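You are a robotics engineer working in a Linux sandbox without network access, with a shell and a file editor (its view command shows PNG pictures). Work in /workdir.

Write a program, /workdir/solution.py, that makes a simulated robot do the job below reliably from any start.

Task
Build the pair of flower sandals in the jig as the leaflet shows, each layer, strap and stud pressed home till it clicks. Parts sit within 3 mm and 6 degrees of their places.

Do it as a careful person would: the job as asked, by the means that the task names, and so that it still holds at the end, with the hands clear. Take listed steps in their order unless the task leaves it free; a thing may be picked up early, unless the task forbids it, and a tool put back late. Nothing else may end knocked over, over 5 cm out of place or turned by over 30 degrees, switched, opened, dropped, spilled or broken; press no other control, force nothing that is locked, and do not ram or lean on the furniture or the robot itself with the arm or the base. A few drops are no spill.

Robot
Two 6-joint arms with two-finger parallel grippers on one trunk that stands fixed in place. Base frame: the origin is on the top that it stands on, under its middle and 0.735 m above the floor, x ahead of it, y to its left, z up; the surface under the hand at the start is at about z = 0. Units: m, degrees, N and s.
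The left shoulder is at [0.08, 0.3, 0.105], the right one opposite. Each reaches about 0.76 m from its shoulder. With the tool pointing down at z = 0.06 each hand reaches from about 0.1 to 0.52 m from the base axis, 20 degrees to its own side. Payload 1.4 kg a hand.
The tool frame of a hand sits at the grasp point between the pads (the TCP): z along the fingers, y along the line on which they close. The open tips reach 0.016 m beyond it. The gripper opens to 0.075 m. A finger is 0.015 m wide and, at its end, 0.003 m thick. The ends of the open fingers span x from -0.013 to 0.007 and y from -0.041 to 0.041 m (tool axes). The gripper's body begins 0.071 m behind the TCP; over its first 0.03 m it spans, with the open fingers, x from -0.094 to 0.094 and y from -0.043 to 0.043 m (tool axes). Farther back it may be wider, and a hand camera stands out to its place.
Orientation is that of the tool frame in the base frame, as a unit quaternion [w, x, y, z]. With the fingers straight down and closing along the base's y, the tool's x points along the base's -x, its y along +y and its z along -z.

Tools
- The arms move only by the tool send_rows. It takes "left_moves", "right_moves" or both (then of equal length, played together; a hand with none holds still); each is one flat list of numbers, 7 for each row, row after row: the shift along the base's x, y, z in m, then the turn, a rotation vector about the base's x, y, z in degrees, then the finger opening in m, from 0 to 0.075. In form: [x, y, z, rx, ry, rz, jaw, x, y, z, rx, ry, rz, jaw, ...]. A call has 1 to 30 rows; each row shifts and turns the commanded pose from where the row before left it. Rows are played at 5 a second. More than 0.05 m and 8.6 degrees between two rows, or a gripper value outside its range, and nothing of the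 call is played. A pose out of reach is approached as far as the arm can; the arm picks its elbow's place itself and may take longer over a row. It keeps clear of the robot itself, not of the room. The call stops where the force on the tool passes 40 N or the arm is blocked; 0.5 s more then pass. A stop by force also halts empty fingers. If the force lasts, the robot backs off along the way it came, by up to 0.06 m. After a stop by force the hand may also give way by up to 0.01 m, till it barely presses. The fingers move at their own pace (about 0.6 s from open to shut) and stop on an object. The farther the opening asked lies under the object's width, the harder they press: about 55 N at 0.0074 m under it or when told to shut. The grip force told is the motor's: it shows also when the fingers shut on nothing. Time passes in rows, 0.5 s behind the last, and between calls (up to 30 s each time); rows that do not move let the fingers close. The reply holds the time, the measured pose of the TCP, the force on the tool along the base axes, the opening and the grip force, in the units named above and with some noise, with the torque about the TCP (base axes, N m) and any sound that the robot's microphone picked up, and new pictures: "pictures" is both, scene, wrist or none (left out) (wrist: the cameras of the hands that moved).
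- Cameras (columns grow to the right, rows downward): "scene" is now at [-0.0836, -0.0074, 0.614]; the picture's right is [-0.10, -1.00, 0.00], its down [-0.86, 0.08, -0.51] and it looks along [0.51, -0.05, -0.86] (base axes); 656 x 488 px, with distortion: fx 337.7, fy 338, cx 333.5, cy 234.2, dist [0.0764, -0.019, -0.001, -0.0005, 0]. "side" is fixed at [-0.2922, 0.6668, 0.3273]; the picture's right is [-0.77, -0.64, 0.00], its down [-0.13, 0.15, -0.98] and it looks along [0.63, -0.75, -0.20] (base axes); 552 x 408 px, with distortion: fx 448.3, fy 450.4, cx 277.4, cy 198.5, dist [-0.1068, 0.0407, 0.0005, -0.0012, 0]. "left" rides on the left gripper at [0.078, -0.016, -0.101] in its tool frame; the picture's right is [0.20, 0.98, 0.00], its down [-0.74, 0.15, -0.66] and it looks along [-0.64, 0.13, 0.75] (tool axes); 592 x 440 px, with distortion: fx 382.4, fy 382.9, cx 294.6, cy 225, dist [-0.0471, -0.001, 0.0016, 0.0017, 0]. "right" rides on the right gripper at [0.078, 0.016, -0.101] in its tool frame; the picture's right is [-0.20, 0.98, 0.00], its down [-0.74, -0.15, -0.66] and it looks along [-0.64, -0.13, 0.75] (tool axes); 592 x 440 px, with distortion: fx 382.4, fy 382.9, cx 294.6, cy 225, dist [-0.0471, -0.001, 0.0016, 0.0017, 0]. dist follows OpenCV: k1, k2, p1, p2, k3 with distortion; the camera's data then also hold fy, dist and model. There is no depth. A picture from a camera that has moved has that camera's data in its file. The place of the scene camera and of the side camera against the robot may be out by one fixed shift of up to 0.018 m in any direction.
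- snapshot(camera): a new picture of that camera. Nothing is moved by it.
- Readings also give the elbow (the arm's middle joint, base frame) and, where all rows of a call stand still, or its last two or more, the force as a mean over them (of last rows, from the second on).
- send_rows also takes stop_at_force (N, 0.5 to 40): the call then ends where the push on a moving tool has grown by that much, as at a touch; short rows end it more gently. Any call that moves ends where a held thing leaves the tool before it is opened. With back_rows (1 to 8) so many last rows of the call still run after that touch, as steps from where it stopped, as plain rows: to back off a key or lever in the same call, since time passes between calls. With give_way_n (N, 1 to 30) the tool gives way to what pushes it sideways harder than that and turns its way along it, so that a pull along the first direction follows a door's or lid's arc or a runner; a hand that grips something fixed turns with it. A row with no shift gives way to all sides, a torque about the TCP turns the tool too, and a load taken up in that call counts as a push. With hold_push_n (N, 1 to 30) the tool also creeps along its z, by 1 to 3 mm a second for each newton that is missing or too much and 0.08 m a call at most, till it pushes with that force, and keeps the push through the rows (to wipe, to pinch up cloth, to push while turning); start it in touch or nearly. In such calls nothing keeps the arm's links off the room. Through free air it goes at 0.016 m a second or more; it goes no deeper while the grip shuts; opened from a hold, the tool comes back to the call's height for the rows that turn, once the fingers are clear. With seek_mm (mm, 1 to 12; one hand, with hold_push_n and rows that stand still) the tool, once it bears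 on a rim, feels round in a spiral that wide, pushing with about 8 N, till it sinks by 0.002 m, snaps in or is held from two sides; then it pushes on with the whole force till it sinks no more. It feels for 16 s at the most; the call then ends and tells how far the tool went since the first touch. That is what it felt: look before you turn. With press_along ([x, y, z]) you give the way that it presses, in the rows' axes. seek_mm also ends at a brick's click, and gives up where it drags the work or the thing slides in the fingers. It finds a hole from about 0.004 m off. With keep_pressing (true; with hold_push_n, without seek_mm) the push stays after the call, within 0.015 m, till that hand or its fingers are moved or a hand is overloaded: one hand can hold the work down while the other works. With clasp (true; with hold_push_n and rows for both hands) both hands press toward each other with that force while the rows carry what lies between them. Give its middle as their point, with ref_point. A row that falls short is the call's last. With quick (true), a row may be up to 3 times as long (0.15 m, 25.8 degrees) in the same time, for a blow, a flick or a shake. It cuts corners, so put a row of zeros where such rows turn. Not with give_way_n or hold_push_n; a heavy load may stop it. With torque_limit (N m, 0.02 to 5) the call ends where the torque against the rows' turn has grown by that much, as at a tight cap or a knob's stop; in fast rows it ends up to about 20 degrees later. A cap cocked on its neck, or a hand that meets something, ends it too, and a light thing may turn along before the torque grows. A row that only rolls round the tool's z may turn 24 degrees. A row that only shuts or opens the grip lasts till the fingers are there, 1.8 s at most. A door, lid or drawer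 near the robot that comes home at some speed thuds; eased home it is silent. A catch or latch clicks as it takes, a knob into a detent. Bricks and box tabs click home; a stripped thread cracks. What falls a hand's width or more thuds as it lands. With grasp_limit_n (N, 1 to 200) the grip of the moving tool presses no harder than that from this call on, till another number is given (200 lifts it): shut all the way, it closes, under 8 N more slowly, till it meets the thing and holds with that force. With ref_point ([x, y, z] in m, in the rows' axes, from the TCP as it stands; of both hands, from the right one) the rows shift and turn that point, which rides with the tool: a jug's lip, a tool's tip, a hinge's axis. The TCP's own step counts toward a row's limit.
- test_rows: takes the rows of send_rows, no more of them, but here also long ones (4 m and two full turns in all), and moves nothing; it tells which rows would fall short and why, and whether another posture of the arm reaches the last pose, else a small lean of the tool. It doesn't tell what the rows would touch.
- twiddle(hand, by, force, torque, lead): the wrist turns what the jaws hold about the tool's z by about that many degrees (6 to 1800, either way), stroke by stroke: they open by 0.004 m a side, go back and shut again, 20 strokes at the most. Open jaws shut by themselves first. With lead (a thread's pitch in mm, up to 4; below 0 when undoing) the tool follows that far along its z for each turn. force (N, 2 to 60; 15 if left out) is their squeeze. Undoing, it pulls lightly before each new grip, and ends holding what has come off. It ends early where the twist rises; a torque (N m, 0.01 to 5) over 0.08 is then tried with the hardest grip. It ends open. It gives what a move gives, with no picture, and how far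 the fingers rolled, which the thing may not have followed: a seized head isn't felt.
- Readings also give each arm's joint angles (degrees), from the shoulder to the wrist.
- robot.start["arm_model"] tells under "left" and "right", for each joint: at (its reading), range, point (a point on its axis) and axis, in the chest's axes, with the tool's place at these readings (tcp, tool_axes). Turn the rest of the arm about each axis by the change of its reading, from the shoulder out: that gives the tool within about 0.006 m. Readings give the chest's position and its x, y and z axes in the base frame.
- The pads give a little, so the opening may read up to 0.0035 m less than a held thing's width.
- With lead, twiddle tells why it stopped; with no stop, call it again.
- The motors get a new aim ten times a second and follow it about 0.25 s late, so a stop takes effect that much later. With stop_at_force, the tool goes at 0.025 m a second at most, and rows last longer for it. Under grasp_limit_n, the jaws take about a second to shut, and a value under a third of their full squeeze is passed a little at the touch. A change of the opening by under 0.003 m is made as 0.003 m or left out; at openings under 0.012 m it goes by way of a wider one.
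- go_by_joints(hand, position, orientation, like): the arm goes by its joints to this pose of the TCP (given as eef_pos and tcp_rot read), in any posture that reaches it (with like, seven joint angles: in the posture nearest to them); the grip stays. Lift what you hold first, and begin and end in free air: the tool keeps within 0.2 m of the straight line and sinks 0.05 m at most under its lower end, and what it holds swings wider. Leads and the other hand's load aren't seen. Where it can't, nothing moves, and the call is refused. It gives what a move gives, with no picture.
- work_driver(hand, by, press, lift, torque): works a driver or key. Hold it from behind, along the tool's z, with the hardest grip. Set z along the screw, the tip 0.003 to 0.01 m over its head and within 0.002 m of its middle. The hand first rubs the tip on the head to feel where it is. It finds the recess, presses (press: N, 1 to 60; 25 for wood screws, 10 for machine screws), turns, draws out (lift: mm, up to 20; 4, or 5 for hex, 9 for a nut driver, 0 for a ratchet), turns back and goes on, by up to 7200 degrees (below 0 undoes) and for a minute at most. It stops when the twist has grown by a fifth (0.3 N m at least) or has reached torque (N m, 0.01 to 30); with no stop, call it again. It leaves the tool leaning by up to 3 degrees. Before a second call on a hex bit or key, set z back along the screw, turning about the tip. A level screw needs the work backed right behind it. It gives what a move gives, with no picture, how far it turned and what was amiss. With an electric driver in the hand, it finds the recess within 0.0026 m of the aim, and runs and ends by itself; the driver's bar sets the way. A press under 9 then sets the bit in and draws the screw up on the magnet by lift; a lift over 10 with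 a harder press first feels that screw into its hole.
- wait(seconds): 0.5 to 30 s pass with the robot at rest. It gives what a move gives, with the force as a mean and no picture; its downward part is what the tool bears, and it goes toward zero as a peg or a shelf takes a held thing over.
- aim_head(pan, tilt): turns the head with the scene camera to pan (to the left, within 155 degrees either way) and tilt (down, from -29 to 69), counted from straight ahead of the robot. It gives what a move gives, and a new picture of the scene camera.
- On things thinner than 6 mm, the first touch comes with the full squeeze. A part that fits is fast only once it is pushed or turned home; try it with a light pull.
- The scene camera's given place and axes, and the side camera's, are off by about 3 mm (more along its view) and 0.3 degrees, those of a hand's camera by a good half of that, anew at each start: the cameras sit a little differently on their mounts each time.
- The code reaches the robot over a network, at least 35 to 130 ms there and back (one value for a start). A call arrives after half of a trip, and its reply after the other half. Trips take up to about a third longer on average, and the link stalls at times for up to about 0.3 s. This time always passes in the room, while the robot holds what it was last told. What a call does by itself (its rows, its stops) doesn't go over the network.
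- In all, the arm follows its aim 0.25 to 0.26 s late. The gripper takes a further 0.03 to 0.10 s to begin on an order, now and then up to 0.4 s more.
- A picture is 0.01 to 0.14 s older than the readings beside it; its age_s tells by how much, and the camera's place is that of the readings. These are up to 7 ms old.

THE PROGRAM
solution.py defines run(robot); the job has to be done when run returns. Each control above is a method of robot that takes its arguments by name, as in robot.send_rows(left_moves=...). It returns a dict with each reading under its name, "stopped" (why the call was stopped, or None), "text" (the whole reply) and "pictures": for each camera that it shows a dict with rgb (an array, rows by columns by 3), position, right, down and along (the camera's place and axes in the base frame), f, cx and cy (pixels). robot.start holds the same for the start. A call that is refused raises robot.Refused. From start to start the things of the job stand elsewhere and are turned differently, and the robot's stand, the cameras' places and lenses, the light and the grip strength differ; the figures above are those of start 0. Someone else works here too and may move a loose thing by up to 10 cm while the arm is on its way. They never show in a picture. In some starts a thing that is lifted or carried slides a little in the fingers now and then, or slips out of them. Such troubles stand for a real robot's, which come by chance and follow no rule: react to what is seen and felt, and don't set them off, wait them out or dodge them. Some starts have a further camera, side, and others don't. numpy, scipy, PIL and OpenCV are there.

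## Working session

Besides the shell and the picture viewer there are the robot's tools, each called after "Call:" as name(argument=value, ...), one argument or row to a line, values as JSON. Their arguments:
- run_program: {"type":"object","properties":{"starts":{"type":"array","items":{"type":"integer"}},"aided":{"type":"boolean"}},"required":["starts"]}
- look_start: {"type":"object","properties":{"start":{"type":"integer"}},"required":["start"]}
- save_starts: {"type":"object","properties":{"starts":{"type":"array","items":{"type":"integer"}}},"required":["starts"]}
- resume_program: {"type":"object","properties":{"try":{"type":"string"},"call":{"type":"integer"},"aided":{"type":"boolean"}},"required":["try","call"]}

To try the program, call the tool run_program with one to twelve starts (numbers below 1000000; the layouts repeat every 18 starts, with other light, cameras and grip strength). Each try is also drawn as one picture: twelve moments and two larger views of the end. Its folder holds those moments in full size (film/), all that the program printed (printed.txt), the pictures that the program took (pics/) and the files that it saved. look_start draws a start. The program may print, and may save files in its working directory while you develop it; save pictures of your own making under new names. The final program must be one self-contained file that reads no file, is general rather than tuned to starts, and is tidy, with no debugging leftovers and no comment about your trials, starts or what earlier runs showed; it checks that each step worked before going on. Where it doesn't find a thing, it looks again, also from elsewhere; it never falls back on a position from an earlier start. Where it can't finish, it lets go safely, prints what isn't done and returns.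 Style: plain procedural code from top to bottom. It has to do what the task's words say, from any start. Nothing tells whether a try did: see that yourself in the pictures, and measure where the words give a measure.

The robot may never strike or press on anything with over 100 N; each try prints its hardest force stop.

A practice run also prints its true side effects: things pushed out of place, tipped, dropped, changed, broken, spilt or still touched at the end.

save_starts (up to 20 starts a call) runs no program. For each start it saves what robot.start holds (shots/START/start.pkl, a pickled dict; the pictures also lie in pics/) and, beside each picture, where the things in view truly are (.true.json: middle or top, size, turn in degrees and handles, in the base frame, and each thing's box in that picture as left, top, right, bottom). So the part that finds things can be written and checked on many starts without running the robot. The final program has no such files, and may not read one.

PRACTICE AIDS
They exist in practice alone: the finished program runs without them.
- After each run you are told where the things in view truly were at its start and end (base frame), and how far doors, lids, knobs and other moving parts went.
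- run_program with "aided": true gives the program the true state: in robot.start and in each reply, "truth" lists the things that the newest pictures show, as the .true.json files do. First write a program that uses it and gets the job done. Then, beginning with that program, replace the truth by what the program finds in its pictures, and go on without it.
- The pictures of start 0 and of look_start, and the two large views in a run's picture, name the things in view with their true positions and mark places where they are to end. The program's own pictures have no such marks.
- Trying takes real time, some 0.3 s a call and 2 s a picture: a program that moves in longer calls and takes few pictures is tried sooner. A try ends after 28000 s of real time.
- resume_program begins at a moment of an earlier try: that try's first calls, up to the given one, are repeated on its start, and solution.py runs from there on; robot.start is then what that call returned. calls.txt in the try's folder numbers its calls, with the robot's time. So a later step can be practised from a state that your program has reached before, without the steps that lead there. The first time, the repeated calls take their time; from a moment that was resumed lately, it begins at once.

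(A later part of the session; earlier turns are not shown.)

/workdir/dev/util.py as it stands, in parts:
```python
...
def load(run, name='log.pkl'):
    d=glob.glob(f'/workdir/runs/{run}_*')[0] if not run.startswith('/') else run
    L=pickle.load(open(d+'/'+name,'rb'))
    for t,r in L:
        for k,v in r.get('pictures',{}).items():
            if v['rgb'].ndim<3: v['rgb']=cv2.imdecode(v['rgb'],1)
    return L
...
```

```bash
cd /workdir/dev; cat vis0.py mesh.py util.py; cat ba.py
```

```text
from base import *
from util import *
def cam_T(p):
    u,_,v=np.linalg.svd(np.array([p['right'],p['down'],p['along']]).T)
    return pose(u@v,p['position'])
def project(p,Xc):
    k1,k2,p1,p2,k3=p['dist']
    z=np.maximum(Xc[...,2],1e-3); x=Xc[...,0]/z; y=Xc[...,1]/z
    r2=np.minimum(x*x+y*y,2.5); s=1+k1*r2+k2*r2*r2
    return np.stack([p['f']*(x*s+2*p1*x*y+p2*(r2+2*x*x))+p['cx'],p['fy']*(y*s+p1*(r2+2*y*y)+2*p2*x*y)+p['cy']],-1)
def app(T,X): return X@T[:3,:3].T+T[:3,3]
def rays(p,uv):
    K=np.array([[p['f'],0,p['cx']],[0,p['fy'],p['cy']],[0,0,1]])
    n=cv2.undistortPoints(np.asarray(uv,float).reshape(-1,1,2),K,np.array(p['dist'],float)).reshape(-1,2)
    return np.c_[n,np.ones(len(n))]
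def onplane(p,T,uv,z):
    d=rays(p,uv)@T[:3,:3].T
    return T[:3,3]+d*((z-T[2,3])/d[:,2])[:,None]
def ortho(p,T,x0,x1,y0,y1,z,res):
    xs=np.arange(x1,x0,-res); ys=np.arange(y1,y0,-res)
    G=np.stack(list(np.meshgrid(xs,ys,indexing='ij'))+[np.full((len(xs),len(ys)),z)],-1)
    u=project(p,app(inv(T),G)).astype(np.float32)
    return cv2.remap(p['rgb'],u[...,0],u[...,1],cv2.INTER_CUBIC)
from vis0 import *
MM=1e-3
def unit(v): return v/np.maximum(np.linalg.norm(v,axis=-1,keepdims=True),1e-12)
def circle(r,c=(0,0),n=40):
    a=np.arange(n)*2*np.pi/n
    return np.c_[c[0]+r*np.cos(a),c[1]+r*np.sin(a)]
def polygon(corners,counts):
    corners=np.array(corners,float); nxt=np.roll(corners,-1,0)
    return np.vstack([a+(b-a)*np.arange(n)[:,None]/n for a,b,n in zip(corners,nxt,counts)])
def ring(loop,z): return np.c_[loop,np.full(len(loop),z)]
def loft(rings,hole=False,along=1,T=None,tag=0,skip=()):
    """edge samples of a body through closed rings (anticlockwise, from the bottom up): rows P,t,n1,n2,tag"""
    V=np.array(rings,float); W=np.roll(V,-1,1)
    N=unit(np.cross(W[:-1]+W[1:]-V[:-1]-V[1:],V[1:]+W[1:]-V[:-1]-W[:-1]))*(-1 if hole else 1)
    cap=np.broadcast_to([0,0,1.],(1,)+V.shape[1:])
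    F=np.concatenate([-cap,N,cap]); out=[]
    for i in range(len(V)):
        if i not in skip: out.append(np.hstack([(V[i]+W[i])/2,unit(W[i]-V[i]),F[i],F[i+1]]))
    for i in range(len(V)-1):
        for s in (np.arange(along)+.5)/along:
            out.append(np.hstack([V[i]+(V[i+1]-V[i])*s,unit(V[i+1]-V[i]),np.roll(N[i],1,0),N[i]]))
    E=np.vstack(out).reshape(-1,4,3)
    if T is not None:
        E=E@T[:3,:3].T; E[:,0]+=T[:3,3]
    return np.c_[E.reshape(-1,12),np.full(len(E),tag)]
def lathe(profile,c=(0,0),n=32,**kw): return loft([ring(circle(r,c,n),z) for r,z in profile],**kw)
def solid(loops,z0,z1,T=None):
    res=0.25*MM; lo=loops[0].min(0)-2*res; size=((loops[0].max(0)-lo)/res).astype(int)+3
    m=np.zeros((size[1],size[0]),np.uint8)
    cv2.fillPoly(m,[np.round((l-lo)/res*16).astype(np.int32) for l in loops],1,shift=4)
    return dict(mask=cv2.erode(m,np.ones((3,3))),lo=lo,res=res,z=(z0+0.15*MM,z1-0.15*MM),T=np.eye(4) if T is None else T)
def blocked(solids,P,C):
    """solids: list of (solid, pose)"""
    out=np.zeros(len(P),bool)
    for s,T in solids:
        Ti=np.linalg.inv(T@s['T']); A=app(Ti,P); D=app(Ti,C)-A; D[np.abs(D)<1e-9]=1e-9
        lo=np.r_[s['lo'],s['z'][0]]; hi=np.r_[s['lo']+(np.array(s['mask'].shape[::-1])-1)*s['res'],s['z'][1]]
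        ta,tb=(lo-A)/D,(hi-A)/D
        t0=np.maximum(np.minimum(ta,tb).max(1),0.5*MM/np.linalg.norm(D,axis=1)); t1=np.minimum(np.maximum(ta,tb).min(1),1)
        k=np.flatnonzero((t1>t0)&~out)
        if len(k):
            t=t0[k,None]+(t1-t0)[k,None]*np.linspace(0,1,32)
            ij=np.round((A[k,None,:2]+D[k,None,:2]*t[...,None]-s['lo'])/s['res']).astype(int)
            out[k]|=s['mask'][ij[...,1],ij[...,0]].any(1)
    return out
def facing(E,C,crease=0.6):
    """indices of the samples that are outline or crease seen from C (model frame), and which of them are outline"""
    v=C-E[:,:3]; f1=(v*E[:,6:9]).sum(1)>0; f2=(v*E[:,9:12]).sum(1)>0
    sil=f1!=f2; k=np.flatnonzero(sil|(f1&f2&((E[:,6:9]*E[:,9:12]).sum(1)<crease)))
    return k,sil[k]
def image_edges(p,T,E):
    """T: model in camera. pixel, outward pixel normal"""
    X=app(T,E[:,:3]); u=project(p,X)
    t=unit(project(p,X+1e-4*E[:,3:6]@T[:3,:3].T)-u); n=np.c_[t[:,1],-t[:,0]]
    o=project(p,X+1e-4*(E[:,6:9]+E[:,9:12])@T[:3,:3].T)-u
    return X,u,n*np.where((n*o).sum(1)<0,-1,1)[:,None]
def features(p):
    if 'feat' not in p:
        im=cv2.GaussianBlur(p['rgb'].astype(np.float32),(0,0),0.6)
        p['feat']=im
    return p['feat']
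def profiles(p,u,n,L,step=0.5):
    s=np.arange(-L-1,L+1.01,step); t=np.c_[-n[:,1],n[:,0]]; acc=0
    for w in (-1.2,0,1.2):
        G=(u[:,None]+w*t[:,None]+n[:,None]*s[None,:,None]).astype(np.float32)
        acc=acc+cv2.remap(features(p),G[...,0],G[...,1],cv2.INTER_LINEAR,borderMode=cv2.BORDER_REPLICATE)
    return s,acc/3
def find_edges(p,u,n,L,dark=None):
    s,I=profiles(p,u,n,L)
    a,b=I[:,:-4],I[:,4:]; s=s[2:-2]
    lg=np.log(b+12)-np.log(a+12); lum=lg.mean(2); chroma=np.linalg.norm(lg-lum[...,None],axis=2)
    lin=np.linalg.norm(b-a,axis=2)
    g=np.hypot(0.5*lum,2*chroma)
    if dark is not None and dark.any():
        Y=I.mean(2); Yp=np.pad(Y,((0,0),(3,3)),'edge')
        val=(np.minimum(Yp[:,:-10],Yp[:,10:])+np.maximum(Yp[:,:-10],Yp[:,10:]))/2-Y[:,2:-2]
        lin=np.where(dark[:,None],val,lin); g=np.where(dark[:,None],np.maximum(np.minimum(Yp[:,:-10],Yp[:,10:])-Y[:,2:-2],0)/(Y[:,2:-2]+12),g)
    peak=np.zeros_like(g,bool); peak[:,1:-1]=(lin[:,1:-1]>=lin[:,:-2])&(lin[:,1:-1]>lin[:,2:])
    sc=np.where(peak,np.sqrt(g)*np.exp(-0.5*(s/(0.8*L))**2),0)
    j=np.clip(sc.argmax(1),1,len(s)-2); i=np.arange(len(u))
    l,c,r=lin[i,j-1],lin[i,j],lin[i,j+1]
    off=s[j]+0.5*np.clip(0.5*(l-r)/np.minimum(l-2*c+r,-1e-6),-1,1)
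    return off,np.where(peak[i,j],g[i,j],0)
def proj_jac(p,X,n):
    """d(n.pixel)/dX in camera axes"""
    u=project(p,X)
    return np.stack([((project(p,X+1e-5*e)-u)*n).sum(1)/1e-5 for e in np.eye(3)],1)
def draw(im,u,col,s=1):
    for a in u*s+(s-1)/2: cv2.circle(im,(int(a[0]*16),int(a[1]*16)),10,col,-1,cv2.LINE_AA,4)
import pickle, cv2, numpy as np, glob
def load(run, name='log.pkl'):
    d=glob.glob(f'/workdir/runs/{run}_*')[0] if not run.startswith('/') else run
    L=pickle.load(open(d+'/'+name,'rb'))
    for t,r in L:
        for k,v in r.get('pictures',{}).items():
            if v['rgb'].ndim<3: v['rgb']=cv2.imdecode(v['rgb'],1)
    return L
def montage(ims,cols,name,scale=1):
    ims=[cv2.resize(i,None,fx=scale,fy=scale,interpolation=cv2.INTER_CUBIC if scale>1 else cv2.INTER_AREA) for i in ims]
    h=max(i.shape[0] for i in ims); w=max(i.shape[1] for i in ims)
    rows=(len(ims)+cols-1)//cols
    M=np.zeros((rows*h,cols*w,3),np.uint8)
    for k,i in enumerate(ims):
        if i.ndim==2: i=np.dstack([i]*3)
        M[k//cols*h:k//cols*h+i.shape[0],k%cols*w:k%cols*w+i.shape[1]]=i
    cv2.imwrite('/workdir/view/'+name+'.png',M[:,:,::-1])
def shots(L,tag):
    return [(r,c,p) for t,r in L if t==tag for c,p in r['pictures'].items()]
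from mesh import *
from scipy.interpolate import CubicSpline
import sys,os
np.set_printoptions(precision=2,suppress=True,linewidth=200)
NOM={h:pose(np.array([[.2028*s,-.7387,-.6428],[.9792,.153*s,.1331*s],[0,-.6565,.7544]]),[.078,-.016*s,-.101]) for h,s in (('left',1),('right',-1))}
for h in NOM:
    u,_,v=np.linalg.svd(NOM[h][:3,:3]); NOM[h][:3,:3]=u@v
FINGER=np.array([[-72,7,-62,4,27,22],[-57.3,6.9,-60,3.6,26.5,20],[-26.7,7.4,-42.1,1.8,13.3,8],[-11.7,6.9,-28.3,.8,7.6,4],[2.6,6.8,-15.6,0,5.1,2.5],[15.5,6.6,-4.2,.2,3,2]])*MM
def hand_mask(p,M,w):
    m=np.zeros(p['rgb'].shape[:2],np.uint8); m[365:]=1
    for s in (1,-1):
        R=[np.array([[xf,yi,z],[xn,yi,z],[xn,yn,z],[xf,yf,z]]) for z,xn,xf,yi,yn,yf in FINGER]
        for r in R: r[:,1]=(r[:,1]+w/2)*s
        for a,c in zip(R,R[1:]): cv2.fillConvexPoly(m,cv2.convexHull(np.round(project(p,app(inv(M),np.vstack([a,c])))).astype(np.int32)),1)
    m[[0,-1]]=1; m[:,[0,-1]]=1
    return cv2.distanceTransform(1-m,cv2.DIST_L2,3)
def resample(P,n):
    P=np.vstack([P,P[:1]]); s=np.r_[0,np.cumsum(np.linalg.norm(np.diff(P,axis=0),axis=1))]; t=np.arange(n)*s[-1]/n
    return np.c_[np.interp(t,s,P[:,0]),np.interp(t,s,P[:,1])]
def spline(P,n): return CubicSpline(np.arange(len(P)+1),np.vstack([P,P[:1]]),bc_type='periodic')(np.arange(n)*len(P)/n)
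def normals(P):
    t=unit(np.roll(P,-1,0)-np.roll(P,1,0)); return np.c_[t[:,1],-t[:,0]]
O=np.load('outline1.npy')
P0=dict(toex=[0,0,0,0,2],instepx=[0,0,0,0,2],outline=np.zeros(48),tread=[8,0,0.5],tpeg=[47,-1,-22,2,3.5,14,1],mid=[12,0],well=[-50,5,13,6],mpeg=[51,-3,3,17,1],
 bed=[7,0],hole=[-50,5,13],slots=[28,0.2,26.2,4,-15.3,2.85,17.85,4,8,1.8],
 toe=[28,27.7,25,24.7,22,6,7,26.2,1.2,15.3,2],post=[2.5,42,.7],instep=[40,19.4,37,16.4,20,6,7,17.85,1.2,22.4,2],
 cushion=[12.5,11.5,11,13],flower=[9.5,5.8,3.2,6,0],stud=[7,6,12.5,2.],
 jig=[12,-95.5,95,-101,101],jline=[0,46.3,0,0],pins=[73.2,59.2,74.2,17.5,-73.7,66.2,-71,25,76.2,-21.5,71.2,-64.5,-73.7,-27,-70.5,-68],pinshape=[4,6,10,2],screw=[86.2,91,4,1])
P0={k:np.array(v,float) for k,v in P0.items()}
def outline(P,side,off=0,n=160):
    L=spline(O+normals(O)*P['outline'][:,None],n); L=L+normals(L)*off
    return (L*[1,side])[::side]*MM
def rect(c,a,b,ang,cnt): return polygon(np.array([[-a,-b],[a,-b],[a,b],[-a,b]])@Rz(ang)[:2,:2].T+c,cnt)
def peg(x,y,r,z0,z1,ch): return lathe(np.array([[r,z0],[r,z1-ch],[r-ch,z1]])*MM,np.array([x,y])*MM,16,along=2,tag=2,skip=(0,1)),solid([circle(r*MM,np.array([x,y])*MM)],z0*MM,(z1-ch)*MM)
def build(kind,side,P,sol=True):
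    global solid
    E=[];Sd=[]
    if kind=='tread':
        h,o,c=P['tread']; L=outline(P,side,o); E+=[loft([ring(L,0),ring(L,h*MM)])]; Sd+=[solid([L],0,h*MM)]
        a,b,c,d,r,z,ch=P['tpeg']
        for x,y in ((a,b),(c,d)): e,s=peg(x,y*side,r,h,z,ch); E+=[e]; Sd+=[s]
    if kind=='mid':
        h,o=P['mid']; L=outline(P,side,o); x,y,r,z=P['well']; W=circle(r*MM,(x*MM,y*side*MM))
        E+=[loft([ring(L,0),ring(L,h*MM)]),loft([ring(W,z*MM),ring(W,h*MM)],True,tag=1)]; Sd+=[solid([L,W],0,h*MM)]
        E[-1][:40,6:9]=[0,0,1]
        x,y,r,z,ch=P['mpeg']; e,s=peg(x,y*side,r,h,z,ch); E+=[e]; Sd+=[s]
    if kind=='bed':
        h,o=P['bed']; L=outline(P,side,o); x,y,r=P['hole']; H=[circle(r*MM,(x*MM,y*side*MM))]; s=P['slots']
        for x,y,d,ang in (s[:4],s[4:8]):
            for k in (1,-1): H+=[rect(np.array([x-ang*k,(y+d*k)*side]),s[8],s[9],0,[8,2,8,2])*MM]
        E+=[loft([ring(L,0),ring(L,h*MM)])]+[loft([ring(W,0),ring(W,h*MM)],True,tag=1,skip=(0,)) for W in H]; Sd+=[solid([L]+H,0,h*MM)]
    if kind in('toe','instep'):
        ao,bo,ai,bi,w,tl,tw,ty,tt,k0,ex=P[kind]; a=np.linspace(-np.pi/2,np.pi/2,41); k=-k0/100*side
        arc=lambda A,B,a,ex:np.c_[A*np.abs(np.cos(a))**(2/ex),B*np.sign(a)*np.abs(np.sin(a))**(2/ex)]
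        # loop coords (u=height, v=-y), loft axis = x ; lying frame by rotation about u
        SH=np.eye(4); SH[2,1]=-k
        dz,pit,dal,tap,ei=P[kind+'x']; al=np.arctan(k); LIE=pose(Ry(pit)@Rx(np.degrees(al)+dal*side),[0,0,dz*MM])
        def sh(L,z): return app(LIE@SH,ring(L,z))
        L=np.vstack([arc(ao,bo,a,ex),arc(ai,bi,a[::-1],ei)])*MM
        def prism(L,h,**kw):
            h=h-np.maximum(L[:,0],0)/ao*tap; e=loft([app(SH,np.c_[L,-h]),app(SH,np.c_[L,h])],**kw); n=len(L); cap=unit(np.array([0,k,1.])); e[:n,6:9]=-cap; e[n:2*n,9:12]=cap
            E4=e[:,:12].reshape(-1,4,3)@LIE[:3,:3].T; return np.c_[E4.reshape(-1,12),e[:,12]]
        E+=[prism(L,w/2*MM,along=8)]; Sd+=[solid([L],-w/2*MM,w/2*MM,LIE@SH)]
        for j in (1,-1):
            L=rect([-tl/2,ty*j],tl/2,tt,0,[3,1,3,1])*MM; e=prism(L,tw*MM,along=7,tag=1); e[e[:,0]>-1e-6,12]=-1
            E+=[e]; Sd+=[solid([L],-tw*MM,tw*MM,LIE@SH)]
        if kind=='toe':
            r,z,ch=P['post']; T=pose(Ry(90))
            E+=[lathe(np.array([[r,ao+1],[r,z-ch],[r-ch,z]])*MM,n=16,along=4,T=LIE@T,tag=2,skip=(0,))]; Sd+=[solid([circle(r*MM)],ao*MM,(z-ch)*MM,LIE@T)]
    if kind=='cushion':
        r,h,r2,h2=P['cushion']; E+=[lathe(np.array([[r,0],[r,h],[r2,h2]])*MM,n=48,along=4)]; Sd+=[solid([circle(r*MM)],0,h*MM)]
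    if kind=='flower':
        d,r,rh,h,_=P['flower']; a=np.arange(80)*2*np.pi/80; b=(a+np.pi/5)%(2*np.pi/5)-np.pi/5
        R=d*np.cos(b)+np.sqrt(np.maximum(r*r-(d*np.sin(b))**2,0)); L=np.c_[R*np.cos(a),R*np.sin(a)]*MM; W=circle(rh*MM,n=16)
        E+=[loft([ring(L,0),ring(L,h*MM)]),loft([ring(W,0),ring(W,h*MM)],True,tag=1)]; Sd+=[solid([L,W],0,h*MM)]
    if kind=='stud':
        r,h,h2,e=P['stud']; a=np.linspace(0,1.45,8)
        E+=[lathe(np.array([[r,0]]+[[r*np.cos(t)**(2/e),h+(h2-h)*np.sin(t)**(2/e)] for t in a])*MM,n=40,along=2)]; Sd+=[solid([circle(r*MM)],0,h*MM)]
    if kind=='jig':
        h,x0,x1,y0,y1=P['jig']; L=polygon([[x0,y0],[x1,y0],[x1,y1],[x0,y1]],[40]*4)*MM
        E+=[loft([ring(L,0),ring(L,h*MM)],tag=4)]; Sd+=[solid([L],0,h*MM)]
        x,y,ang,off=P['jline']
        for s in (1,-1):
            T=pose(Rz(ang*s),[0,y*s*MM,h*MM]); L=ring(outline(P,s,off),0)
            e=loft([L-[0,0,1e-4],L],T=T,tag=3,skip=(0,))[:len(L)]; e[:,9:12]=[0,0,1]; E+=[e]
            r,z1,z2,r2=P['pinshape']
            for c in P['pins'].reshape(2,4,2)[(1-s)//2]:
                c=c*MM
                E+=[lathe(np.array([[r,h],[r,h+z1],[r2,h+z2]])*MM,c,16,along=2,tag=2,skip=(1,))]; Sd+=[solid([circle(r*MM,c)],h*MM,(h+z1)*MM)]
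            a,b,r,z=P['screw']
            for k in (1,-1): E+=[lathe(np.array([[r,h],[r,h+z]])*MM,np.array([a*k+x,b*s])*MM,16,tag=1)]
    return np.vstack(E),Sd
USES=dict(tread=['outline','tread','tpeg'],mid=['outline','mid','well','mpeg'],bed=['outline','bed','hole','slots'],toe=['toe','post','toex'],instep=['instep','instepx'],cushion=['cushion'],flower=['flower'],stud=['stud'],jig=['outline','jig','jline','pins','pinshape','screw'])
KIND={'tread':'tread','midsole':'mid','footbed':'bed','toe':'toe','instep':'instep','cushion':'cushion','strap flower':'flower','stud':'stud'}
def things(truth):
    out=[]
    for t in truth:
        k=[v for n,v in KIND.items() if n in t['name']]
        if not k: continue
        k=k[0]; side=-1 if 'right' in t['name'] else 1; c=np.array(t['centre']); yaw=t['yaw']
        if k in('toe','instep'):
            yaw-=90*side; T=pose(Rz(yaw),c); T=T@pose(None,[-0.017,0,0])
        else: T=pose(Rz(yaw),[c[0],c[1],t['foot_top_z'][0]])
        out.append(dict(kind=k,side=side,T=T,T0=T.copy(),name=t['name']))
    return out
def visible(v,objs,models,i,margin=4):
    o=objs[i]; E=models[o['kind'],o['side']][0]; Tc=v['T']; T=inv(Tc)@o['T']
    if T[2,3]<0.03 or T[2,3]>0.42: return None
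    k,sil=facing(E,inv(T)[:3,3]); k2=E[k,12]>=0; k,sil=k[k2],sil[k2]
    X,u,n=image_edges(v['p'],T,E[k]); q=np.clip(np.round(u).astype(int),0,[591,439])
    ok=(v['mask'][q[:,1],q[:,0]]>margin)&(X[:,2]>0.03)
    k,sil,X,u,n=[a[ok] for a in (k,sil,X,u,n)]
    if len(k)<8: return None
    ok=~blocked([(s,b['T']) for b in objs if np.linalg.norm(b['T'][:3,3]-o['T'][:3,3])<0.2 for s in models[b['kind'],b['side']][1]],app(Tc,X),Tc[:3,3])
    if ok.sum()<8: return None
    return [a[ok] for a in (k,sil,X,u,n)]
def overlay(v,objs,models,s=1.5):
    im=cv2.resize(v['p']['rgb'],None,fx=s,fy=s,interpolation=cv2.INTER_CUBIC)
    for i in range(len(objs)):
        r=visible(v,objs,models,i)
        if r: draw(im,r[3][r[1]],(0,255,0),s); draw(im,r[3][~r[1]],(0,255,255),s)
    return im
def all_models(P,objs): return {k:build(*k,P) for k in {(o['kind'],o['side']) for o in objs}}
def get_views(runs):
    V=[]
    for run in runs:
        L=load(run); S['arm']={h:load_arm(L[0][1],h) for h in ('left','right')}
        for t,r in L:
            for h,p in r['pictures'].items():
                if h in NOM and t!='start':
                    M=NOM[h].copy(); M[:3,3]+=np.array({'left':[-.7,-2.4,1.5],'right':[.2,.3,.1]}[h])*MM
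                    Tt=pose(quat_R(r[h+'_tcp_rot']),r[h+'_eef_pos']); Tt[:3,:3]=cam_T(p)[:3,:3]@M[:3,:3].T
                    V.append(dict(p=p,h=h,tag=t,T=Tt@M,T0=Tt@M,M=M,Tt=Tt,q=np.radians([r[h+'_joint angles'][i] for i in JOINTS]),F=r[h+'_ft_force'],mask=hand_mask(p,M,r[h+'_grip_width']).clip(0,255).astype(np.uint8)))
    return V,L[0][1]['truth']
def twist(x): return pose(rotm(x[3:]),x[:3])
def coarse(v,objs,models,R=32):
    p=v['p']; lg=np.log(cv2.GaussianBlur(p['rgb'].astype(np.float32),(0,0),2)+12); lum=lg.mean(2,keepdims=True); f=np.dstack([0.5*lum,2*(lg-lum)])
    gx,gy=cv2.Sobel(f,-1,1,0)/8,cv2.Sobel(f,-1,0,1)/8
    U=[];N=[]
    for i in range(len(objs)):
        r=visible(v,objs,models,i,12)
        if r: U+=[r[3][r[1]]]; N+=[r[4][r[1]]]
    if not U: return 0
    U=np.vstack(U);N=np.vstack(N); st=max(1,len(U)//250); U=U[::st];N=N[::st]
    best=(0,)
    D=np.stack(np.meshgrid(np.arange(-R,R+1,2),np.arange(-R,R+1,2)),-1).reshape(-1,2)
    for a in (-3,-1.5,0,1.5,3):
      for sc in (0.96,1,1.04):
        q=np.clip(np.round((U-[295,225])@Rz(a)[:2,:2].T*sc+[295,225]+D[:,None]).astype(int),0,[591,439])
        g=np.linalg.norm(gx[q[...,1],q[...,0]]*N[:,:1]+gy[q[...,1],q[...,0]]*N[:,1:],axis=2)
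        s=(np.tanh(g/0.04)*(v['mask'][q[...,1],q[...,0]]>6)).mean(1); j=s.argmax()
        if s[j]>best[0]: best=(s[j],a,sc,D[j])
    s,a,sc,d=best
    v['T']=v['T']@inv(pose(rotm([-d[1]/382,d[0]/382,np.radians(a)]),[0,0,0.17*(1/sc-1)]))
    return s
def adjust(V,objs,P,Ls,free=(),sig=None):
    names=[k for k in P if k in free]; at=dict(zip(names,np.cumsum([0]+[len(P[k]) for k in names]))); nP=sum(len(P[k]) for k in names)
    nO=3*len(objs); n=nP+nO+6*len(V)
    for Lr in Ls:
        models=all_models(P,objs); dP={}
        for key in models:
            cols=[];D=[]
            for k in USES[key[0]]:
                if k in at:
                    for j in range(len(P[k])):
                        Q=dict(P); Q[k]=P[k].copy(); Q[k][j]+=0.02; cols.append(at[k]+j); D.append((build(*key,Q)[0][:,:3]-models[key][0][:,:3])/0.02)
            dP[key]=(cols,np.array(D))
        H=np.zeros((n,n)); b=np.zeros(n); res={}
        for vi,v in enumerate(V):
            c0=nP+nO+6*vi; v['n']=0; inl=0; v['H']=np.zeros((6,6))
            for i,o in enumerate(objs):
                r=visible(v,objs,models,i)
                if not r: continue
                k,sil,X,u,nn=r; key=o['kind'],o['side']; tag=models[key][0][k,12]
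                d,g=find_edges(v['p'],u,nn,Lr,tag==3)
                w=np.clip(g/0.2,0,1)*(g>0.04)/(1+(d/(0.25*Lr))**2)**2*np.where(tag==4,0.2,1)
                Jx=proj_jac(v['p'],X,nn); Jo=Jx@(inv(v['T'])@o['T'])[:3,:3]; Xo=models[key][0][k,:3]
                J=np.c_[-Jx,-np.cross(X,Jx),Jo[:,:2],np.cross(Xo,Jo)[:,2]]; cols=list(range(c0,c0+6))+list(range(nP+3*i,nP+3*i+3))
                if dP[key][0]: J=np.c_[J,np.einsum('pnk,nk->np',dP[key][1][:,k],Jo)]; cols+=dP[key][0]
                h=J.T@(J*w[:,None]); H[np.ix_(cols,cols)]+=h; b[cols]+=J.T@(w*d); v['H']+=h[:6,:6]
                res.setdefault(o['kind'],[]).extend(d[g>0.04]); v['n']+=len(d); inl+=((np.abs(d)<1)&(g>0.04)).sum()
            v['inl']=inl/max(1,v['n'])
            D=inv(v.get('Tp',v['T0']))@v['T']; x=np.r_[D[:3,3],rotv(D[:3,:3])]; pr=1/np.array(sig or [.004]*3+[.025]*3)**2*4
            H[c0:c0+6,c0:c0+6]+=np.diag(pr); b[c0:c0+6]-=pr*x
        for i,o in enumerate(objs):
            D=inv(o['T0'])@o['T']; x=np.r_[D[:2,3],rotv(D[:3,:3])[2]]; pr=1/np.array([.0003,.0003,.005] if o['kind'] in('tread','mid','bed') else [.0003,.0003,1] if o['kind'] in('stud','cushion') else [.01,.01,1])**2*30
            c=nP+3*i; H[c:c+3,c:c+3]+=np.diag(pr); b[c:c+3]-=pr*x
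        for k in names:
            c=at[k]; m=len(P[k]); pr=np.full(m,0.5 if k[:3] not in('toe','ins') else 30)
            if k in ('tread','mid','bed'): pr[1]=1e6 if k=='mid' else 10
            if k=='jline': pr[2]=1e7
            H[c:c+m,c:c+m]+=np.diag(pr); b[c:c+m]-=pr*(P[k]-P0[k])
        dx=np.linalg.solve(H,b)
        for k in names: P[k]=P[k]+dx[at[k]:at[k]+len(P[k])]
        for i,o in enumerate(objs): x=dx[nP+3*i:nP+3*i+3]; o['T']=o['T']@twist([x[0],x[1],0,0,0,x[2]])
        for vi,v in enumerate(V): v['T']=v['T']@twist(dx[nP+nO+6*vi:][:6])
        print(Lr,{k:round(float(np.median(np.abs(r))),2) for k,r in res.items() if len(r)},flush=True)
def dump(V,objs,P):
    pickle.dump(([{k:x for k,x in v.items() if k not in('p','mask')} for v in V],objs,P),open('ba.pkl','wb'))
def restore(V):
    W,objs,P=pickle.load(open('ba.pkl','rb'))
    for v,w in zip(V,W): v.update(w)
    return objs,P
```

```bash
cd /workdir/dev; cat fitfinger.py; cat armfit.py; python3 - <<'E'
import pickle,numpy as np
np.set_printoptions(precision=2,suppress=True,linewidth=200)
W,objs,P=pickle.load(open('ba.pkl','rb'))
for k,v in P.items():
    if k!='outline': print(k,v)
for o in objs: print(o['kind'],o['side'],o['T'][:3,3]*1000,np.degrees(np.arctan2(o['T'][1,0],o['T'][0,0])))
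E
ls ../shots/0 ../shots/0/pics; python3 -c "
import json
t=json.load(open('/workdir/shots/0/pics/000_scene.true.json'))
print(json.dumps(t)[:2500])"
```

```text
from mesh import *
np.set_printoptions(precision=1,suppress=True,linewidth=200)
L=load('004'); views=[(r,c,p,c) for r,c,p in shots(L,'finger') if r[c+'_grip_width']>0.01]*3
for s in range(18):
    st=pickle.load(open(f'/workdir/shots/{s}/start.pkl','rb'))
    if s: views+=[(st,h,st['pictures'][h],h+str(s)) for h in ('left','right')]
# rings: z, x_near, x_far, y_in, y_out_near, y_out_far
th0=np.array([[-58,11,-60,4,25,20],[-28,8,-42,1.7,13,8],[-4,7,-21,0.5,5,4],[8,7,-10.7,0,3.5,2.5],[15.5,6.8,-3.6,0,2.5,2]],float)
def finger(th,s,w):
    rings=[]
    for z,xn,xf,yi,yn,yf in th.reshape(-1,6)*MM:
        loop=polygon([[xf,yi],[xn,yi],[xn,yn],[xf,yf]],[2,2,2,2]); loop[:,1]=(loop[:,1]+w/2)*s
        rings.append(ring(loop[::s],z))
    return loft(rings,along=10,skip=(0,)),rings
def model(th,w): return np.vstack([finger(th,s,w)[0] for s in (1,-1)])
def mount(r,h,p): return inv(pose(quat_R(r[h+'_tcp_rot']),r[h+'_eef_pos']))@cam_T(p)
NOM={h:pose(np.array([[.2028*s,-.7387,-.6428],[.9792,.153*s,.1331*s],[0,-.6565,.7544]]),[.078,-.016*s,-.101]) for h,s in (('left',1),('right',-1))}
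for h in NOM:
    u,_,v=np.linalg.svd(NOM[h][:3,:3]); NOM[h][:3,:3]=u@v
keys=sorted({v[3] for v in views}); off={k:np.zeros(3) for k in keys}
th=th0.ravel().copy(); n=len(th)
for it,Lr in enumerate([14,12,10,8,6,5,4,3,3,3,2,2]):
    H=np.zeros((n+3*len(keys),)*2); b=np.zeros(len(H)); res=[]; ims=[]
    for r,h,p,k in views:
        w=r[h+'_grip_width']; E=model(th,w); M=NOM[h].copy(); M[:3,3]+=off[k]
        idx,sil=facing(E,M[:3,3]); idx=idx[sil]
        X,u,nn=image_edges(p,inv(M),E[idx])
        m=np.zeros((440,592),np.uint8)
        for s in (1,-1):
            R=finger(th,s,w)[1]
            for a,c in zip(R,R[1:]): cv2.fillConvexPoly(m,cv2.convexHull(np.round(project(p,app(inv(M),np.vstack([a,c])))).astype(np.int32)),1)
        q=np.clip(np.round(u+3*nn).astype(int),0,[591,439])
        ok=(u[:,1]<320)&(u[:,0]>5)&(u[:,0]<585)&(m[q[:,1],q[:,0]]==0)
        idx,X,u,nn=idx[ok],X[ok],u[ok],nn[ok]
        d,g=find_edges(p,u,nn,Lr)
        wt=(g>0.15)/(1+(d/(0.3*Lr))**2)
        Jx=proj_jac(p,X,nn)@M[:3,:3].T
        J=np.zeros((len(d),len(H)))
        for j in range(n):
            t2=th.copy(); t2[j]+=0.1; J[:,j]=((model(t2,w)[idx,:3]-E[idx,:3])*Jx).sum(1)/0.1
        c=n+3*keys.index(k); J[:,c:c+3]=-Jx*MM
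        H+=J.T@(J*wt[:,None]); b+=J.T@(wt*d); res+=list(d[g>.15])
        if it==11:
            im=cv2.resize(p['rgb'],None,fx=1.5,fy=1.5); draw(im,u,(0,255,0),1.5); ims.append(im[180:,:])
    pri=np.r_[np.full(n,1/3.**2),np.full(3*len(keys),1/1.**2)]; pri[24]=100
    x=np.r_[th-th0.ravel(),np.concatenate([off[k] for k in keys])/MM]
    dx=np.linalg.solve(H+np.diag(pri)*3,b-pri*x*3)
    th+=dx[:n]
    for i,k in enumerate(keys): off[k]+=dx[n+3*i:n+3*i+3]*MM
    print(it,np.median(np.abs(res)))
print(th.reshape(-1,6)); O=np.array([off[k] for k in keys])*1000
for h in ('left','right'):
    o=np.array([off[k] for k in keys if k.startswith(h)])*1000; print(h,o.mean(0),o.std(0),off[h]*1000)
g=np.array([mount(r,h,p)[:3,3]-NOM[h][:3,3] for r,h,p,k in views[30:]])*1000; print(g[::2].mean(0),g[1::2].mean(0),g[::2].std(0))
montage([ims[i] for i in (1,3,7,40)],2,'a')
from ba import *
def gravity(h,q):
    T,J,pt=fk(h,q,True)
    coms=[(pt[1]+pt[2])/2,(pt[2]+pt[3])/2,pt[4],pt[5],app(T,np.array([-0.044,0,-0.09]))]; ms=[1.2,1.0,0.4,0.35,0.7]
    tau=np.zeros(6)
    for k,(c,m) in enumerate(zip(coms,ms)):
        for j in range(k+2): tau[j]+=J[3:,j]@np.cross(c-pt[j],[0,0,-9.81*m])
    return tau
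def joint_err(v):
    T,J,_=fk(v['h'],v['q'],True); Tt=v['T']@inv(v['M'])
    e=np.r_[Tt[:3,3]-v['Tt'][:3,3],rotv(Tt[:3,:3]@v['Tt'][:3,:3].T)]
    return np.linalg.solve(J,e),e
def design(v,prev,terms):
    T,J,pt=fk(v['h'],v['q'],True); tau=gravity(v['h'],v['q']); cols=[]; names=[]
    def add(n,c): cols.append(c); names.append(n)
    for j in range(6): add('o%d'%j,J[:,j]*np.radians(1))
    if 'sag' in terms:
        for j in range(1,5): add('k%d'%j,J[:,j]*tau[j]*np.radians(1))
    if 'back' in terms:
        for j in range(6): add('b%d'%j,J[:,j]*np.sign(v['q']-prev['q'])[j]*np.radians(1))
    if 'sgn' in terms:
        for j in range(3,5): add('g%d'%j,J[:,j]*np.tanh(tau[j]/0.1)*np.radians(1))
    if 'gain' in terms:
        for j in range(6): add('s%d'%j,J[:,j]*(v['q'][j]-[0.7,.5,1.3,1.2,1.57,0][j])*np.radians(1))
    if 'tool' in terms:
        for j in range(3): add('t%d'%j,np.r_[T[:3,j]*MM,0,0,0])
        for j in range(2): add('r%d'%j,np.r_[0,0,0,T[:3,j]]*np.radians(1))
    if 'base' in terms:
        for j in range(3): add('p%d'%j,np.r_[np.eye(3)[j]*MM,0,0,0])
        for j in range(2): add('w%d'%j,np.r_[np.cross(np.eye(3)[j],T[:3,3]-pt[0]),np.eye(3)[j]]*np.radians(1))
    return np.array(cols).T,names

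def armfit(V,terms,use,show=True):
    for h in ('left','right'):
        A=[];b=[];I=[]
        for i,v in enumerate(V):
            if v['h']==h and use(v):
                D,names=design(v,V[i-1],terms); e=joint_err(v)[1]
                # weight by what the picture knows
                Rc=v['T'][:3,:3]; r=v['T'][:3,3]-(v['T']@inv(v['M']))[:3,3]; K=np.zeros((6,6)); K[:3,:3]=K[3:,3:]=Rc.T; K[:3,3:]=Rc.T@np.cross(np.eye(3),r).T
                C=np.linalg.inv(K.T@v['H']@K/4+np.eye(6)*1e-3)+np.diag([.0005]*3+[.002]*3)**2
                Wm=np.linalg.cholesky(np.linalg.inv(C)).T; A.append(Wm@D); b.append(Wm@e); I.append((i,D,e))
        A=np.array(A);b=np.array(b); w=np.ones(len(A))
        for _ in range(5):
            x=np.linalg.solve(np.einsum('n,nij,nik->jk',w,A,A)+0.1*np.eye(A.shape[2]),np.einsum('n,nij,ni->j',w,A,b)); r=np.linalg.norm(b-A@x,axis=1); w=1/(1+(r/4)**2)
        R=np.array([e-D@x for i,D,e in I])*([1000]*3+[57.3]*3)
        if show: print('  ',h,len(A),'%.2f'%np.median(r),1.48*np.median(np.abs(R),0),' '.join('%s %.2f'%(n,a) for n,a in zip(names,x)))
        for i,v in enumerate(V):
            if v['h']==h:
                e=design(v,V[i-1],terms)[0]@x; v['Tp']=pose(rotm(e[3:])@v['Tt'][:3,:3],v['Tt'][:3,3]+e[:3])@v['M']
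tread [ 7.6  -0.35  0.5 ]
tpeg [ 46.89  -0.11 -21.07   1.43   2.97  12.72   0.56]
mid [12.35 -0.  ]
well [-48.04   0.58  13.36   6.67]
mpeg [51.93 -0.64  3.01 15.21  0.4 ]
bed [6.95 0.15]
hole [-48.08   0.44  13.1 ]
slots [ 28.04   0.28  26.15   4.09 -15.02   2.88  17.87   4.07   8.04   1.91]
toe [28.45 27.6  25.3  24.62 22.16  6.05  7.17 26.13  1.27 15.01  1.96]
post [ 2.47 41.34  1.22]
instep [39.9  19.34 36.72 16.43 20.09  5.79  7.12 17.77  1.19 21.84  2.02]
cushion [12.3  11.1  10.38 12.96]
flower [9.36 6.5  3.21 5.47 0.  ]
stud [ 6.92  6.55 12.19  1.89]
jig [ 14.02 -95.04  94.6  -99.26  99.76]
jline [ 0.05 45.56 -0.   -0.67]
pins [ 72.8   60.19  73.54  18.26 -72.11  65.91 -70.87  25.24  75.55 -20.36  70.49 -62.49 -72.1  -26.31 -70.87 -67.02]
pinshape [4.54 5.58 9.03 1.99]
screw [85.25 90.26  3.96  1.49]
toex [-0.22  0.16  0.24 -0.07  1.97]
instepx [ 0.   -0.21  0.78 -0.05  1.92]
tread 1 [179.91 130.35   0.  ] -179.82833037069605
cushion 1 [145.95  -2.98   0.  ] -145.7568557451257
flower 1 [577.13 236.78   0.  ] 66.93179797443194
tread -1 [ 203.87 -209.83    0.  ] -6.941724807090136
cushion 1 [357.21  95.81   0.  ] 87.26966445325655
flower 1 [404.72 213.29   0.  ] 99.22079369880097
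mid 1 [465.13 130.05   0.  ] 0.051572547225861284
bed 1 [234.67 267.92  12.  ] -18.908463033502127
toe 1 [355.4  304.76  10.9 ] 10.232291636277132
instep 1 [534.78 218.21   9.8 ] -171.61820099025326
stud 1 [449.82  35.1    0.  ] -86.54723295816171
mid -1 [ 430.02 -213.17    0.  ] 5.313593415620244
bed -1 [ 234.11 -342.22   12.  ] -11.149284563617279
toe -1 [ 486.11 -408.5    10.9 ] -159.7031366451341
instep -1 [ 443.08 -322.25    9.8 ] 165.82530533464475
stud 1 [435.25 -89.29   0.  ] 97.77862829192244
jig 1 [304.91 -40.26   0.  ] 0.06885475421823908
../shots/0:
pics
start.pkl

../shots/0/pics:
000_left.json
000_left.png
000_left.true.json
000_right.json
000_right.png
000_right.true.json
000_scene.json
000_scene.png
000_scene.true.json
000_side.json
000_side.png
000_side.true.json
{"time_s": 0.0, "things": [{"name": "left tread sole", "centre": [0.18, 0.13, 0.007], "size": [0.151, 0.067, 0.014], "yaw": -180.0, "tilt": 0, "foot_top_z": [0.0, 0.014], "box": [233, 250, 271, 326]}, {"name": "heel cushion", "centre": [0.146, -0.003, 0.007], "size": [0.025, 0.025, 0.013], "yaw": -145.0, "tilt": 0, "foot_top_z": [0.0, 0.013], "box": [316, 287, 330, 302]}, {"name": "strap flower", "centre": [0.577, 0.236, 0.003], "size": [0.03, 0.029, 0.006], "yaw": 67.0, "tilt": 0, "foot_top_z": [0.0, 0.006], "box": [205, 135, 219, 145]}, {"name": "right tread sole", "centre": [0.204, -0.21, 0.007], "size": [0.151, 0.067, 0.014], "yaw": -7.0, "tilt": 0, "foot_top_z": [0.0, 0.014], "box": [405, 225, 441, 294]}, {"name": "heel cushion", "centre": [0.357, 0.096, 0.007], "size": [0.025, 0.025, 0.013], "yaw": 61.0, "tilt": 0, "foot_top_z": [0.0, 0.013], "box": [264, 201, 276, 214]}, {"name": "strap flower", "centre": [0.405, 0.212, 0.003], "size": [0.03, 0.029, 0.006], "yaw": 99.0, "tilt": 0, "foot_top_z":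 [0.0, 0.006], "box": [209, 189, 224, 201]}, {"name": "left midsole", "centre": [0.465, 0.13, 0.009], "size": [0.151, 0.067, 0.017], "yaw": 0.0, "tilt": 0, "foot_top_z": [0.0, 0.017], "box": [240, 144, 270, 198]}, {"name": "left footbed", "centre": [0.235, 0.268, 0.016], "size": [0.151, 0.067, 0.007], "yaw": -19.0, "tilt": 0, "foot_top_z": [0.012, 0.019], "box": [152, 230, 207, 301]}, {"name": "left toe strap", "centre": [0.373, 0.307, 0.011], "size": [0.03, 0.055, 0.048], "yaw": 91.0, "tilt": 91, "foot_top_z": [-0.007, 0.03], "box": [152, 199, 186, 222]}, {"name": "left instep strap", "centre": [0.518, 0.215, 0.011], "size": [0.028, 0.039, 0.046], "yaw": -86.0, "tilt": 91, "foot_top_z": [-0.007, 0.028], "box": [209, 144, 227, 165]}, {"name": "flower stud", "centre": [0.45, 0.035, 0.006], "size": [0.014, 0.014, 0.012], "yaw": -87.0, "tilt": 0, "foot_top_z": [0.0, 0.013], "box": [293, 170, 299, 177]}, {"name": "right midsole", "centre": [0.43, -0.213, 0.009], "size": [0.151, 0.067, 0.017], "yaw": 5.0, "tilt": 0, "foot_top_z": [0.0, 0.017], "box": [383, 145, 421, 198]}, {"name": "right footbed", "centre": [0.234, -0.342, 0.016], "size": [0.151, 0.067, 0.007], "yaw": -11.0, "tilt": 0, "foot_top_z": [0.012, 0.019], "box": [468, 204, 504, 271]}, {"name": "right toe strap", "centre": [0.468, -0.413, 0.011], "size": [0.03, 0.055, 0.048], "yaw": 120.0, "tilt": 91, "foot_top_z": [-0.007, 0.03], "box": [467, 137, 493, 157]}, {"name": "right instep strap", "centre": [0.4
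```

View /workdir/start0/pics/000_scene.png

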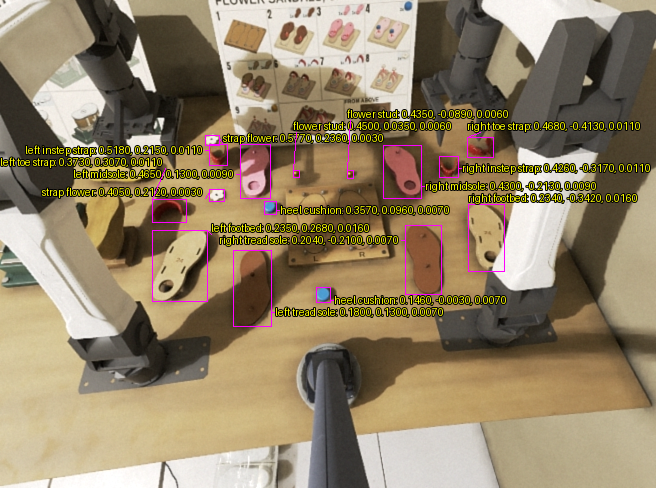

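```bash
cd /workdir/dev; cat e6.py; python3 - <<'E'
import pickle,numpy as np,json,glob
J=pickle.load(open('jigs.pkl','rb')); print(type(J))
for s in range(18):
    T={}
    for f in glob.glob(f'../shots/{s}/pics/*.true.json'):
        for t in json.load(open(f))['things']: T[t['name'],tuple(t['centre'])]=t
    print(s,np.round(np.array(J[s]).ravel()[:3],3),len(T),' '.join('%s(%d,%d,%d)'%(t['name'][0]+t['name'].split()[1][:2],t['centre'][0]*1000,t['centre'][1]*1000,t['yaw']) for t in sorted(T.values(),key=lambda t:t['name']) if 'strap' in t['name'] and 'flower' not in t['name']))
E
tail -5 ../runs/006_start0/calls.txt; cat ../runs/006_start0/printed.txt | head -50
```

```text
def run(robot):
    init(robot); h='right'; seat=JIG@shift(0.0005,-.0456,.014)
    try:
        name='right footbed'
        put(h,name,tpose(truth(name)),shift(-.013,-.003,.0012)@turn('y',14)@UP(.0155)@DOWN,seat@UP(.020),.07)
        jaw(h,0.03)
        for ty,tx,z,x,y,yaw in [(58, 0, 0.042, 0.285, -0.342, 89), (70, 0, 0.064, 0.371, -0.331, 98), (-45, 0, 0.016, 0.434, -0.225, -2), (-58, 0, 0.042, 0.407, -0.343, -82), (-70, 0, 0.064, 0.434, -0.334, -75), (0, 45, 0.017, 0.395, -0.247, 99), (0, 60, 0.047, 0.322, -0.343, 2), (0, -60, 0.047, 0.256, -0.168, 33), (45, 20, 0.032, 0.226, -0.186, -49), (45, -20, 0.032, 0.199, -0.273, 42), (-45, 20, 0.03, 0.368, -0.266, -22), (-45, -20, 0.03, 0.383, -0.258, -17), (55, 35, 0.068, 0.338, -0.336, 86), (-55, 35, 0.054, 0.44, -0.323, -44)]:
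            T=shift(x,y,z)@turn('z',yaw)@DOWN@turn('x',tx)@turn('y',ty); B=T.copy(); B[2,3]=.13
            travel(h,B); go(h,UP(.025)@T,tries=2)
            r=keep('tilt',robot.send_rows(right_moves=[0,0,-.005,0,0,0,.03]*int((z+.025)/.005),stop_at_force=8)); print(ty,tx,'box',z*1000,'got',tool(h)[:3,3]*1000,bool(r['stopped']),r['right_ft_force'],r['right_moment'])
            if 'side' in robot.start['pictures'] or 1: snap('scene','tilt')
            go(h,B,tries=1)
        travel('left',shift(.3,.16,.16)@turn('z',-90)@DOWN@turn('y',-35))
        for yaw in (0,90,45,150):
            travel(h,shift(.33,-.1,.1)@turn('z',yaw)@DOWN); snap('left','hand')
    finally: save()
<class 'dict'>
0 [0.75  0.    0.306] 16 lin(518,215,-86) lto(373,307,91) rin(426,-317,80) rto(468,-413,120)
1 [0.73  0.    0.312] 16 lin(460,293,-91) lto(612,259,-17) rin(465,-117,-5) rto(472,-430,19)
2 [0.73  0.    0.302] 16 lin(491,-325,-73) lto(432,-62,76) rin(326,-729,-172) rto(407,-707,179)
3 [0.78  0.    0.266] 16 lin(205,88,73) lto(366,112,25) rto(372,-447,109)
4 [0.79  0.    0.258] 16 lin(502,142,16) lto(389,191,-5) rin(438,-456,15) rto(317,-523,37)
5 [0.75 0.   0.3 ] 16 lin(499,301,-2) lto(450,229,167) rin(542,-295,-123) rto(601,-405,-127)
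6 [0.77 0.   0.3 ] 16 lin(375,230,87) lto(465,258,96) rin(454,-324,84) rto(237,-398,-7)
7 [0.73  0.    0.306] 16 lin(438,249,-131) lto(258,313,-147) rin(274,-407,-3) rto(592,-369,-17)
8 [0.71  0.    0.306] 16 lin(549,198,-85) lto(297,123,176) rin(482,-298,166) rto(373,-298,21)
9 [0.76  0.    0.298] 16 lin(527,254,55) lto(438,234,57) rin(478,-241,104) rto(255,-412,-163)
10 [0.68  0.    0.314] 16 lin(393,368,-16) lto(423,289,38) rin(430,-323,163) rto(548,-259,163)
11 [0.46  0.    0.308] 16 lin(104,-8,-100) lto(466,-82,-20) rin(337,-727,-172) rto(449,-613,-90)
12 [0.77  0.    0.304] 16 lin(378,224,-11) lto(481,140,2) rin(388,-537,111) rto(635,-437,120)
13 [0.74  0.    0.304] 16 lin(475,205,-45) lto(572,245,25) rin(447,-290,-98) rto(556,-322,-122)
14 [0.77  0.    0.302] 16 lin(569,223,-120) lto(436,230,176) rin(412,-384,36) rto(490,-364,-156)
15 [0.84  0.    0.304] 16 lin(548,177,76) lto(410,199,174) rin(560,-428,179) rto(434,-228,39)
16 [0.71  0.    0.296] 16 lin(535,216,161) lto(482,302,-15) rin(557,-391,96) rto(483,-298,27)
17 [0.68  0.    0.316] 16 lin(512,278,-98) lto(584,235,-21) rin(617,-299,138) rto(466,-353,-45)
216 302.6 s snapshot
217 304.8 s send_rows
218 304.9 s snapshot
219 309.0 s send_rows
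220 309.1 s snapshot
== right footbed
[-0.8 -0.2 -0.   0.2 -0.1  0.2]
shut p [ 222.7 -342.6   29.7] F [-1.2, -1.3, 3.1] w 0.0534 36.7
  truth right footbed [0.238, -0.342, 0.051] -14.0 3 [0.044, 0.058]
[-0.1  0.   1.1  0.3 -0.1 -0.2]
  truth right footbed [0.308, -0.087, 0.048] -2.0 2 [0.042, 0.053]
goal z 50.239583757277956
    20 move ["stopped in row 5 (right hand): the force on the tool changed by as much as was asked; the commanded pose now lies on the row's line, as far along as the tool got"]
touch p [294.7 -89.7  57. ] F [-2.1, -1.5, 0.6] w 0.0533 35.9
push 4 p [294.2 -89.   56.5] F [1.8, -0.1, 4.4] w 0.0533 35.7
push 8 p [293.9 -89.2  56. ] F [4.1, 0.5, 7.7] w 0.0533 36.2
push 14 p [292.8 -88.1  52.4] F [6.2, -0.4, 13.8] w 0.0532 35.4
    24 move ['heard: snap']
push 20 p [292.5 -88.1  50.7] F [7.4, -3.0, 19.5] w 0.0532 35.1
push 25 p [291.  -88.5  48.8] F [8.6, -4.1, 24.8] w 0.0532 35.4
  truth right footbed [0.304, -0.086, 0.039] -2.0 1 [0.035, 0.044]
  truth right footbed [0.304, -0.086, 0.039] -2.0 0 [0.035, 0.042]
58 0 box 42.0 got [ 285.1 -342.7   51.8] True [1.2, 0.3, -0.3] [-0.03, 0.05, 0.01]
70 0 box 64.0 got [ 372.  -330.5   79.3] True [1.0, 0.2, 1.7] [-0.01, 0.04, -0.02]
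    41 move ['the right forearm leant on something, up to 5 N']
-45 0 box 16.0 got [ 434.4 -226.2   15.5] True [-1.8, 0.4, 0.9] [0.0, 0.02, -0.04]
-58 0 box 42.0 got [ 405.9 -342.6   28.4] True [-3.0, -0.8, 0.6] [0.01, 0.01, -0.01]
-70 0 box 64.0 got [ 433.2 -334.2   58.8] True [0.0, -0.5, 1.7] [0.04, 0.04, -0.01]
0 45 box 17.0 got [ 395.1 -247.4   23.9] True [-0.8, 1.0, 0.3] [0.02, -0.01, -0.01]
0 60 box 47.0 got [ 321.7 -344.5   24.2] True [-2.2, -1.2, 0.1] [-0.03, -0.02, 0.03]
out of reach [  5.9  17.8 104.8  90.8 -52.7 -42. ]
    73 move ['right hand out of reach, approached as far as the arm can: row 28 (row 28: joint 4 at its end (1 is at the shoulder); short by 0.006 m and 4.0 degrees)']
0 -60 box 47.0 got [ 254.9 -166.7   23.2] True [1.7, -0.6, -0.8] [0.05, 0.01, -0.06]
    79 move ['right hand out of reach, approached as far as the arm can: row 4 (row 4: joint 4 at its end (1 is at the shoulder); short by 0.011 m and 0.0 degrees)']
out of reach [  3.6  13.9 111.4  93.6 -26.7  54.4]
    80 move ['right hand out of reach, approached as far as the arm can: row 3 (row 3: joint 4 at its end (1 is at the shoulder); short by 0.004 m and 3.0 degrees)']
45 20 box 32.0 got [ 225.8 -185.8   39.8] True [1.0, -0.1, 1.2] [0.0, 0.04, 0.03]
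    85 move ['right hand out of reach, approached as far as the arm can: row 4 (row 4: joint 4 at its end (1 is at the shoulder); short by 0.024 m and 0.0 degrees)']
out of reach [ 21.6  16.  110.1  98.6  -1.2 -25.3]
    86 move ['right hand out of reach, approached as far as the arm can: row 1 (row 1: joint 4 at its end (1 is at the shoulder); short by 0.005 m and 4.0 degrees)']
    87 move ['right hand out of reach, approached as far as the arm can: row 1 (row 1: joint 4 at its end (1 is at the shoulder); short by 0.004 m and 3.0 degrees)']
    88 move ['right hand out of reach, approached as far as the arm can: row 1 (row 1: joint 4 at its end (1 is at the shoulder); short by 0.003 m and 3.0 degrees)']
45 -20 box 32.0 got [ 217.8 -193.1   44.5] False [-1.5, 0.8, 1.4] [0.0, 0.04, -0.03]
    91 move ['right hand out of reach, approached as far as the arm can: row 5 (row 5: joint 4 at its end (1 is at the shoulder); short by 0.005 m and 3.0 degrees)']
-45 20 box 30.0 got [ 368.1 -266.8   21.5] True [-1.3, 0.9, 0.2] [-0.07, 0.0, 0.01]
-45 -20 box 30.0 got [ 382.6 -257.8   20.5] True [-5.0, -0.4, 4.7] [-0.05, 0.15, -0.03]
55 35 box 68.0 got [ 339.5 -336.2   60.4] True [0.6, 1.5, 0.1] [-0.05, 0.05, -0.01]
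-55 35 box 54.0 got [ 441.8 -324.2   33. ] True [0.8, 0.8, 0.2] [0.01, 0.0, 0.0]
```

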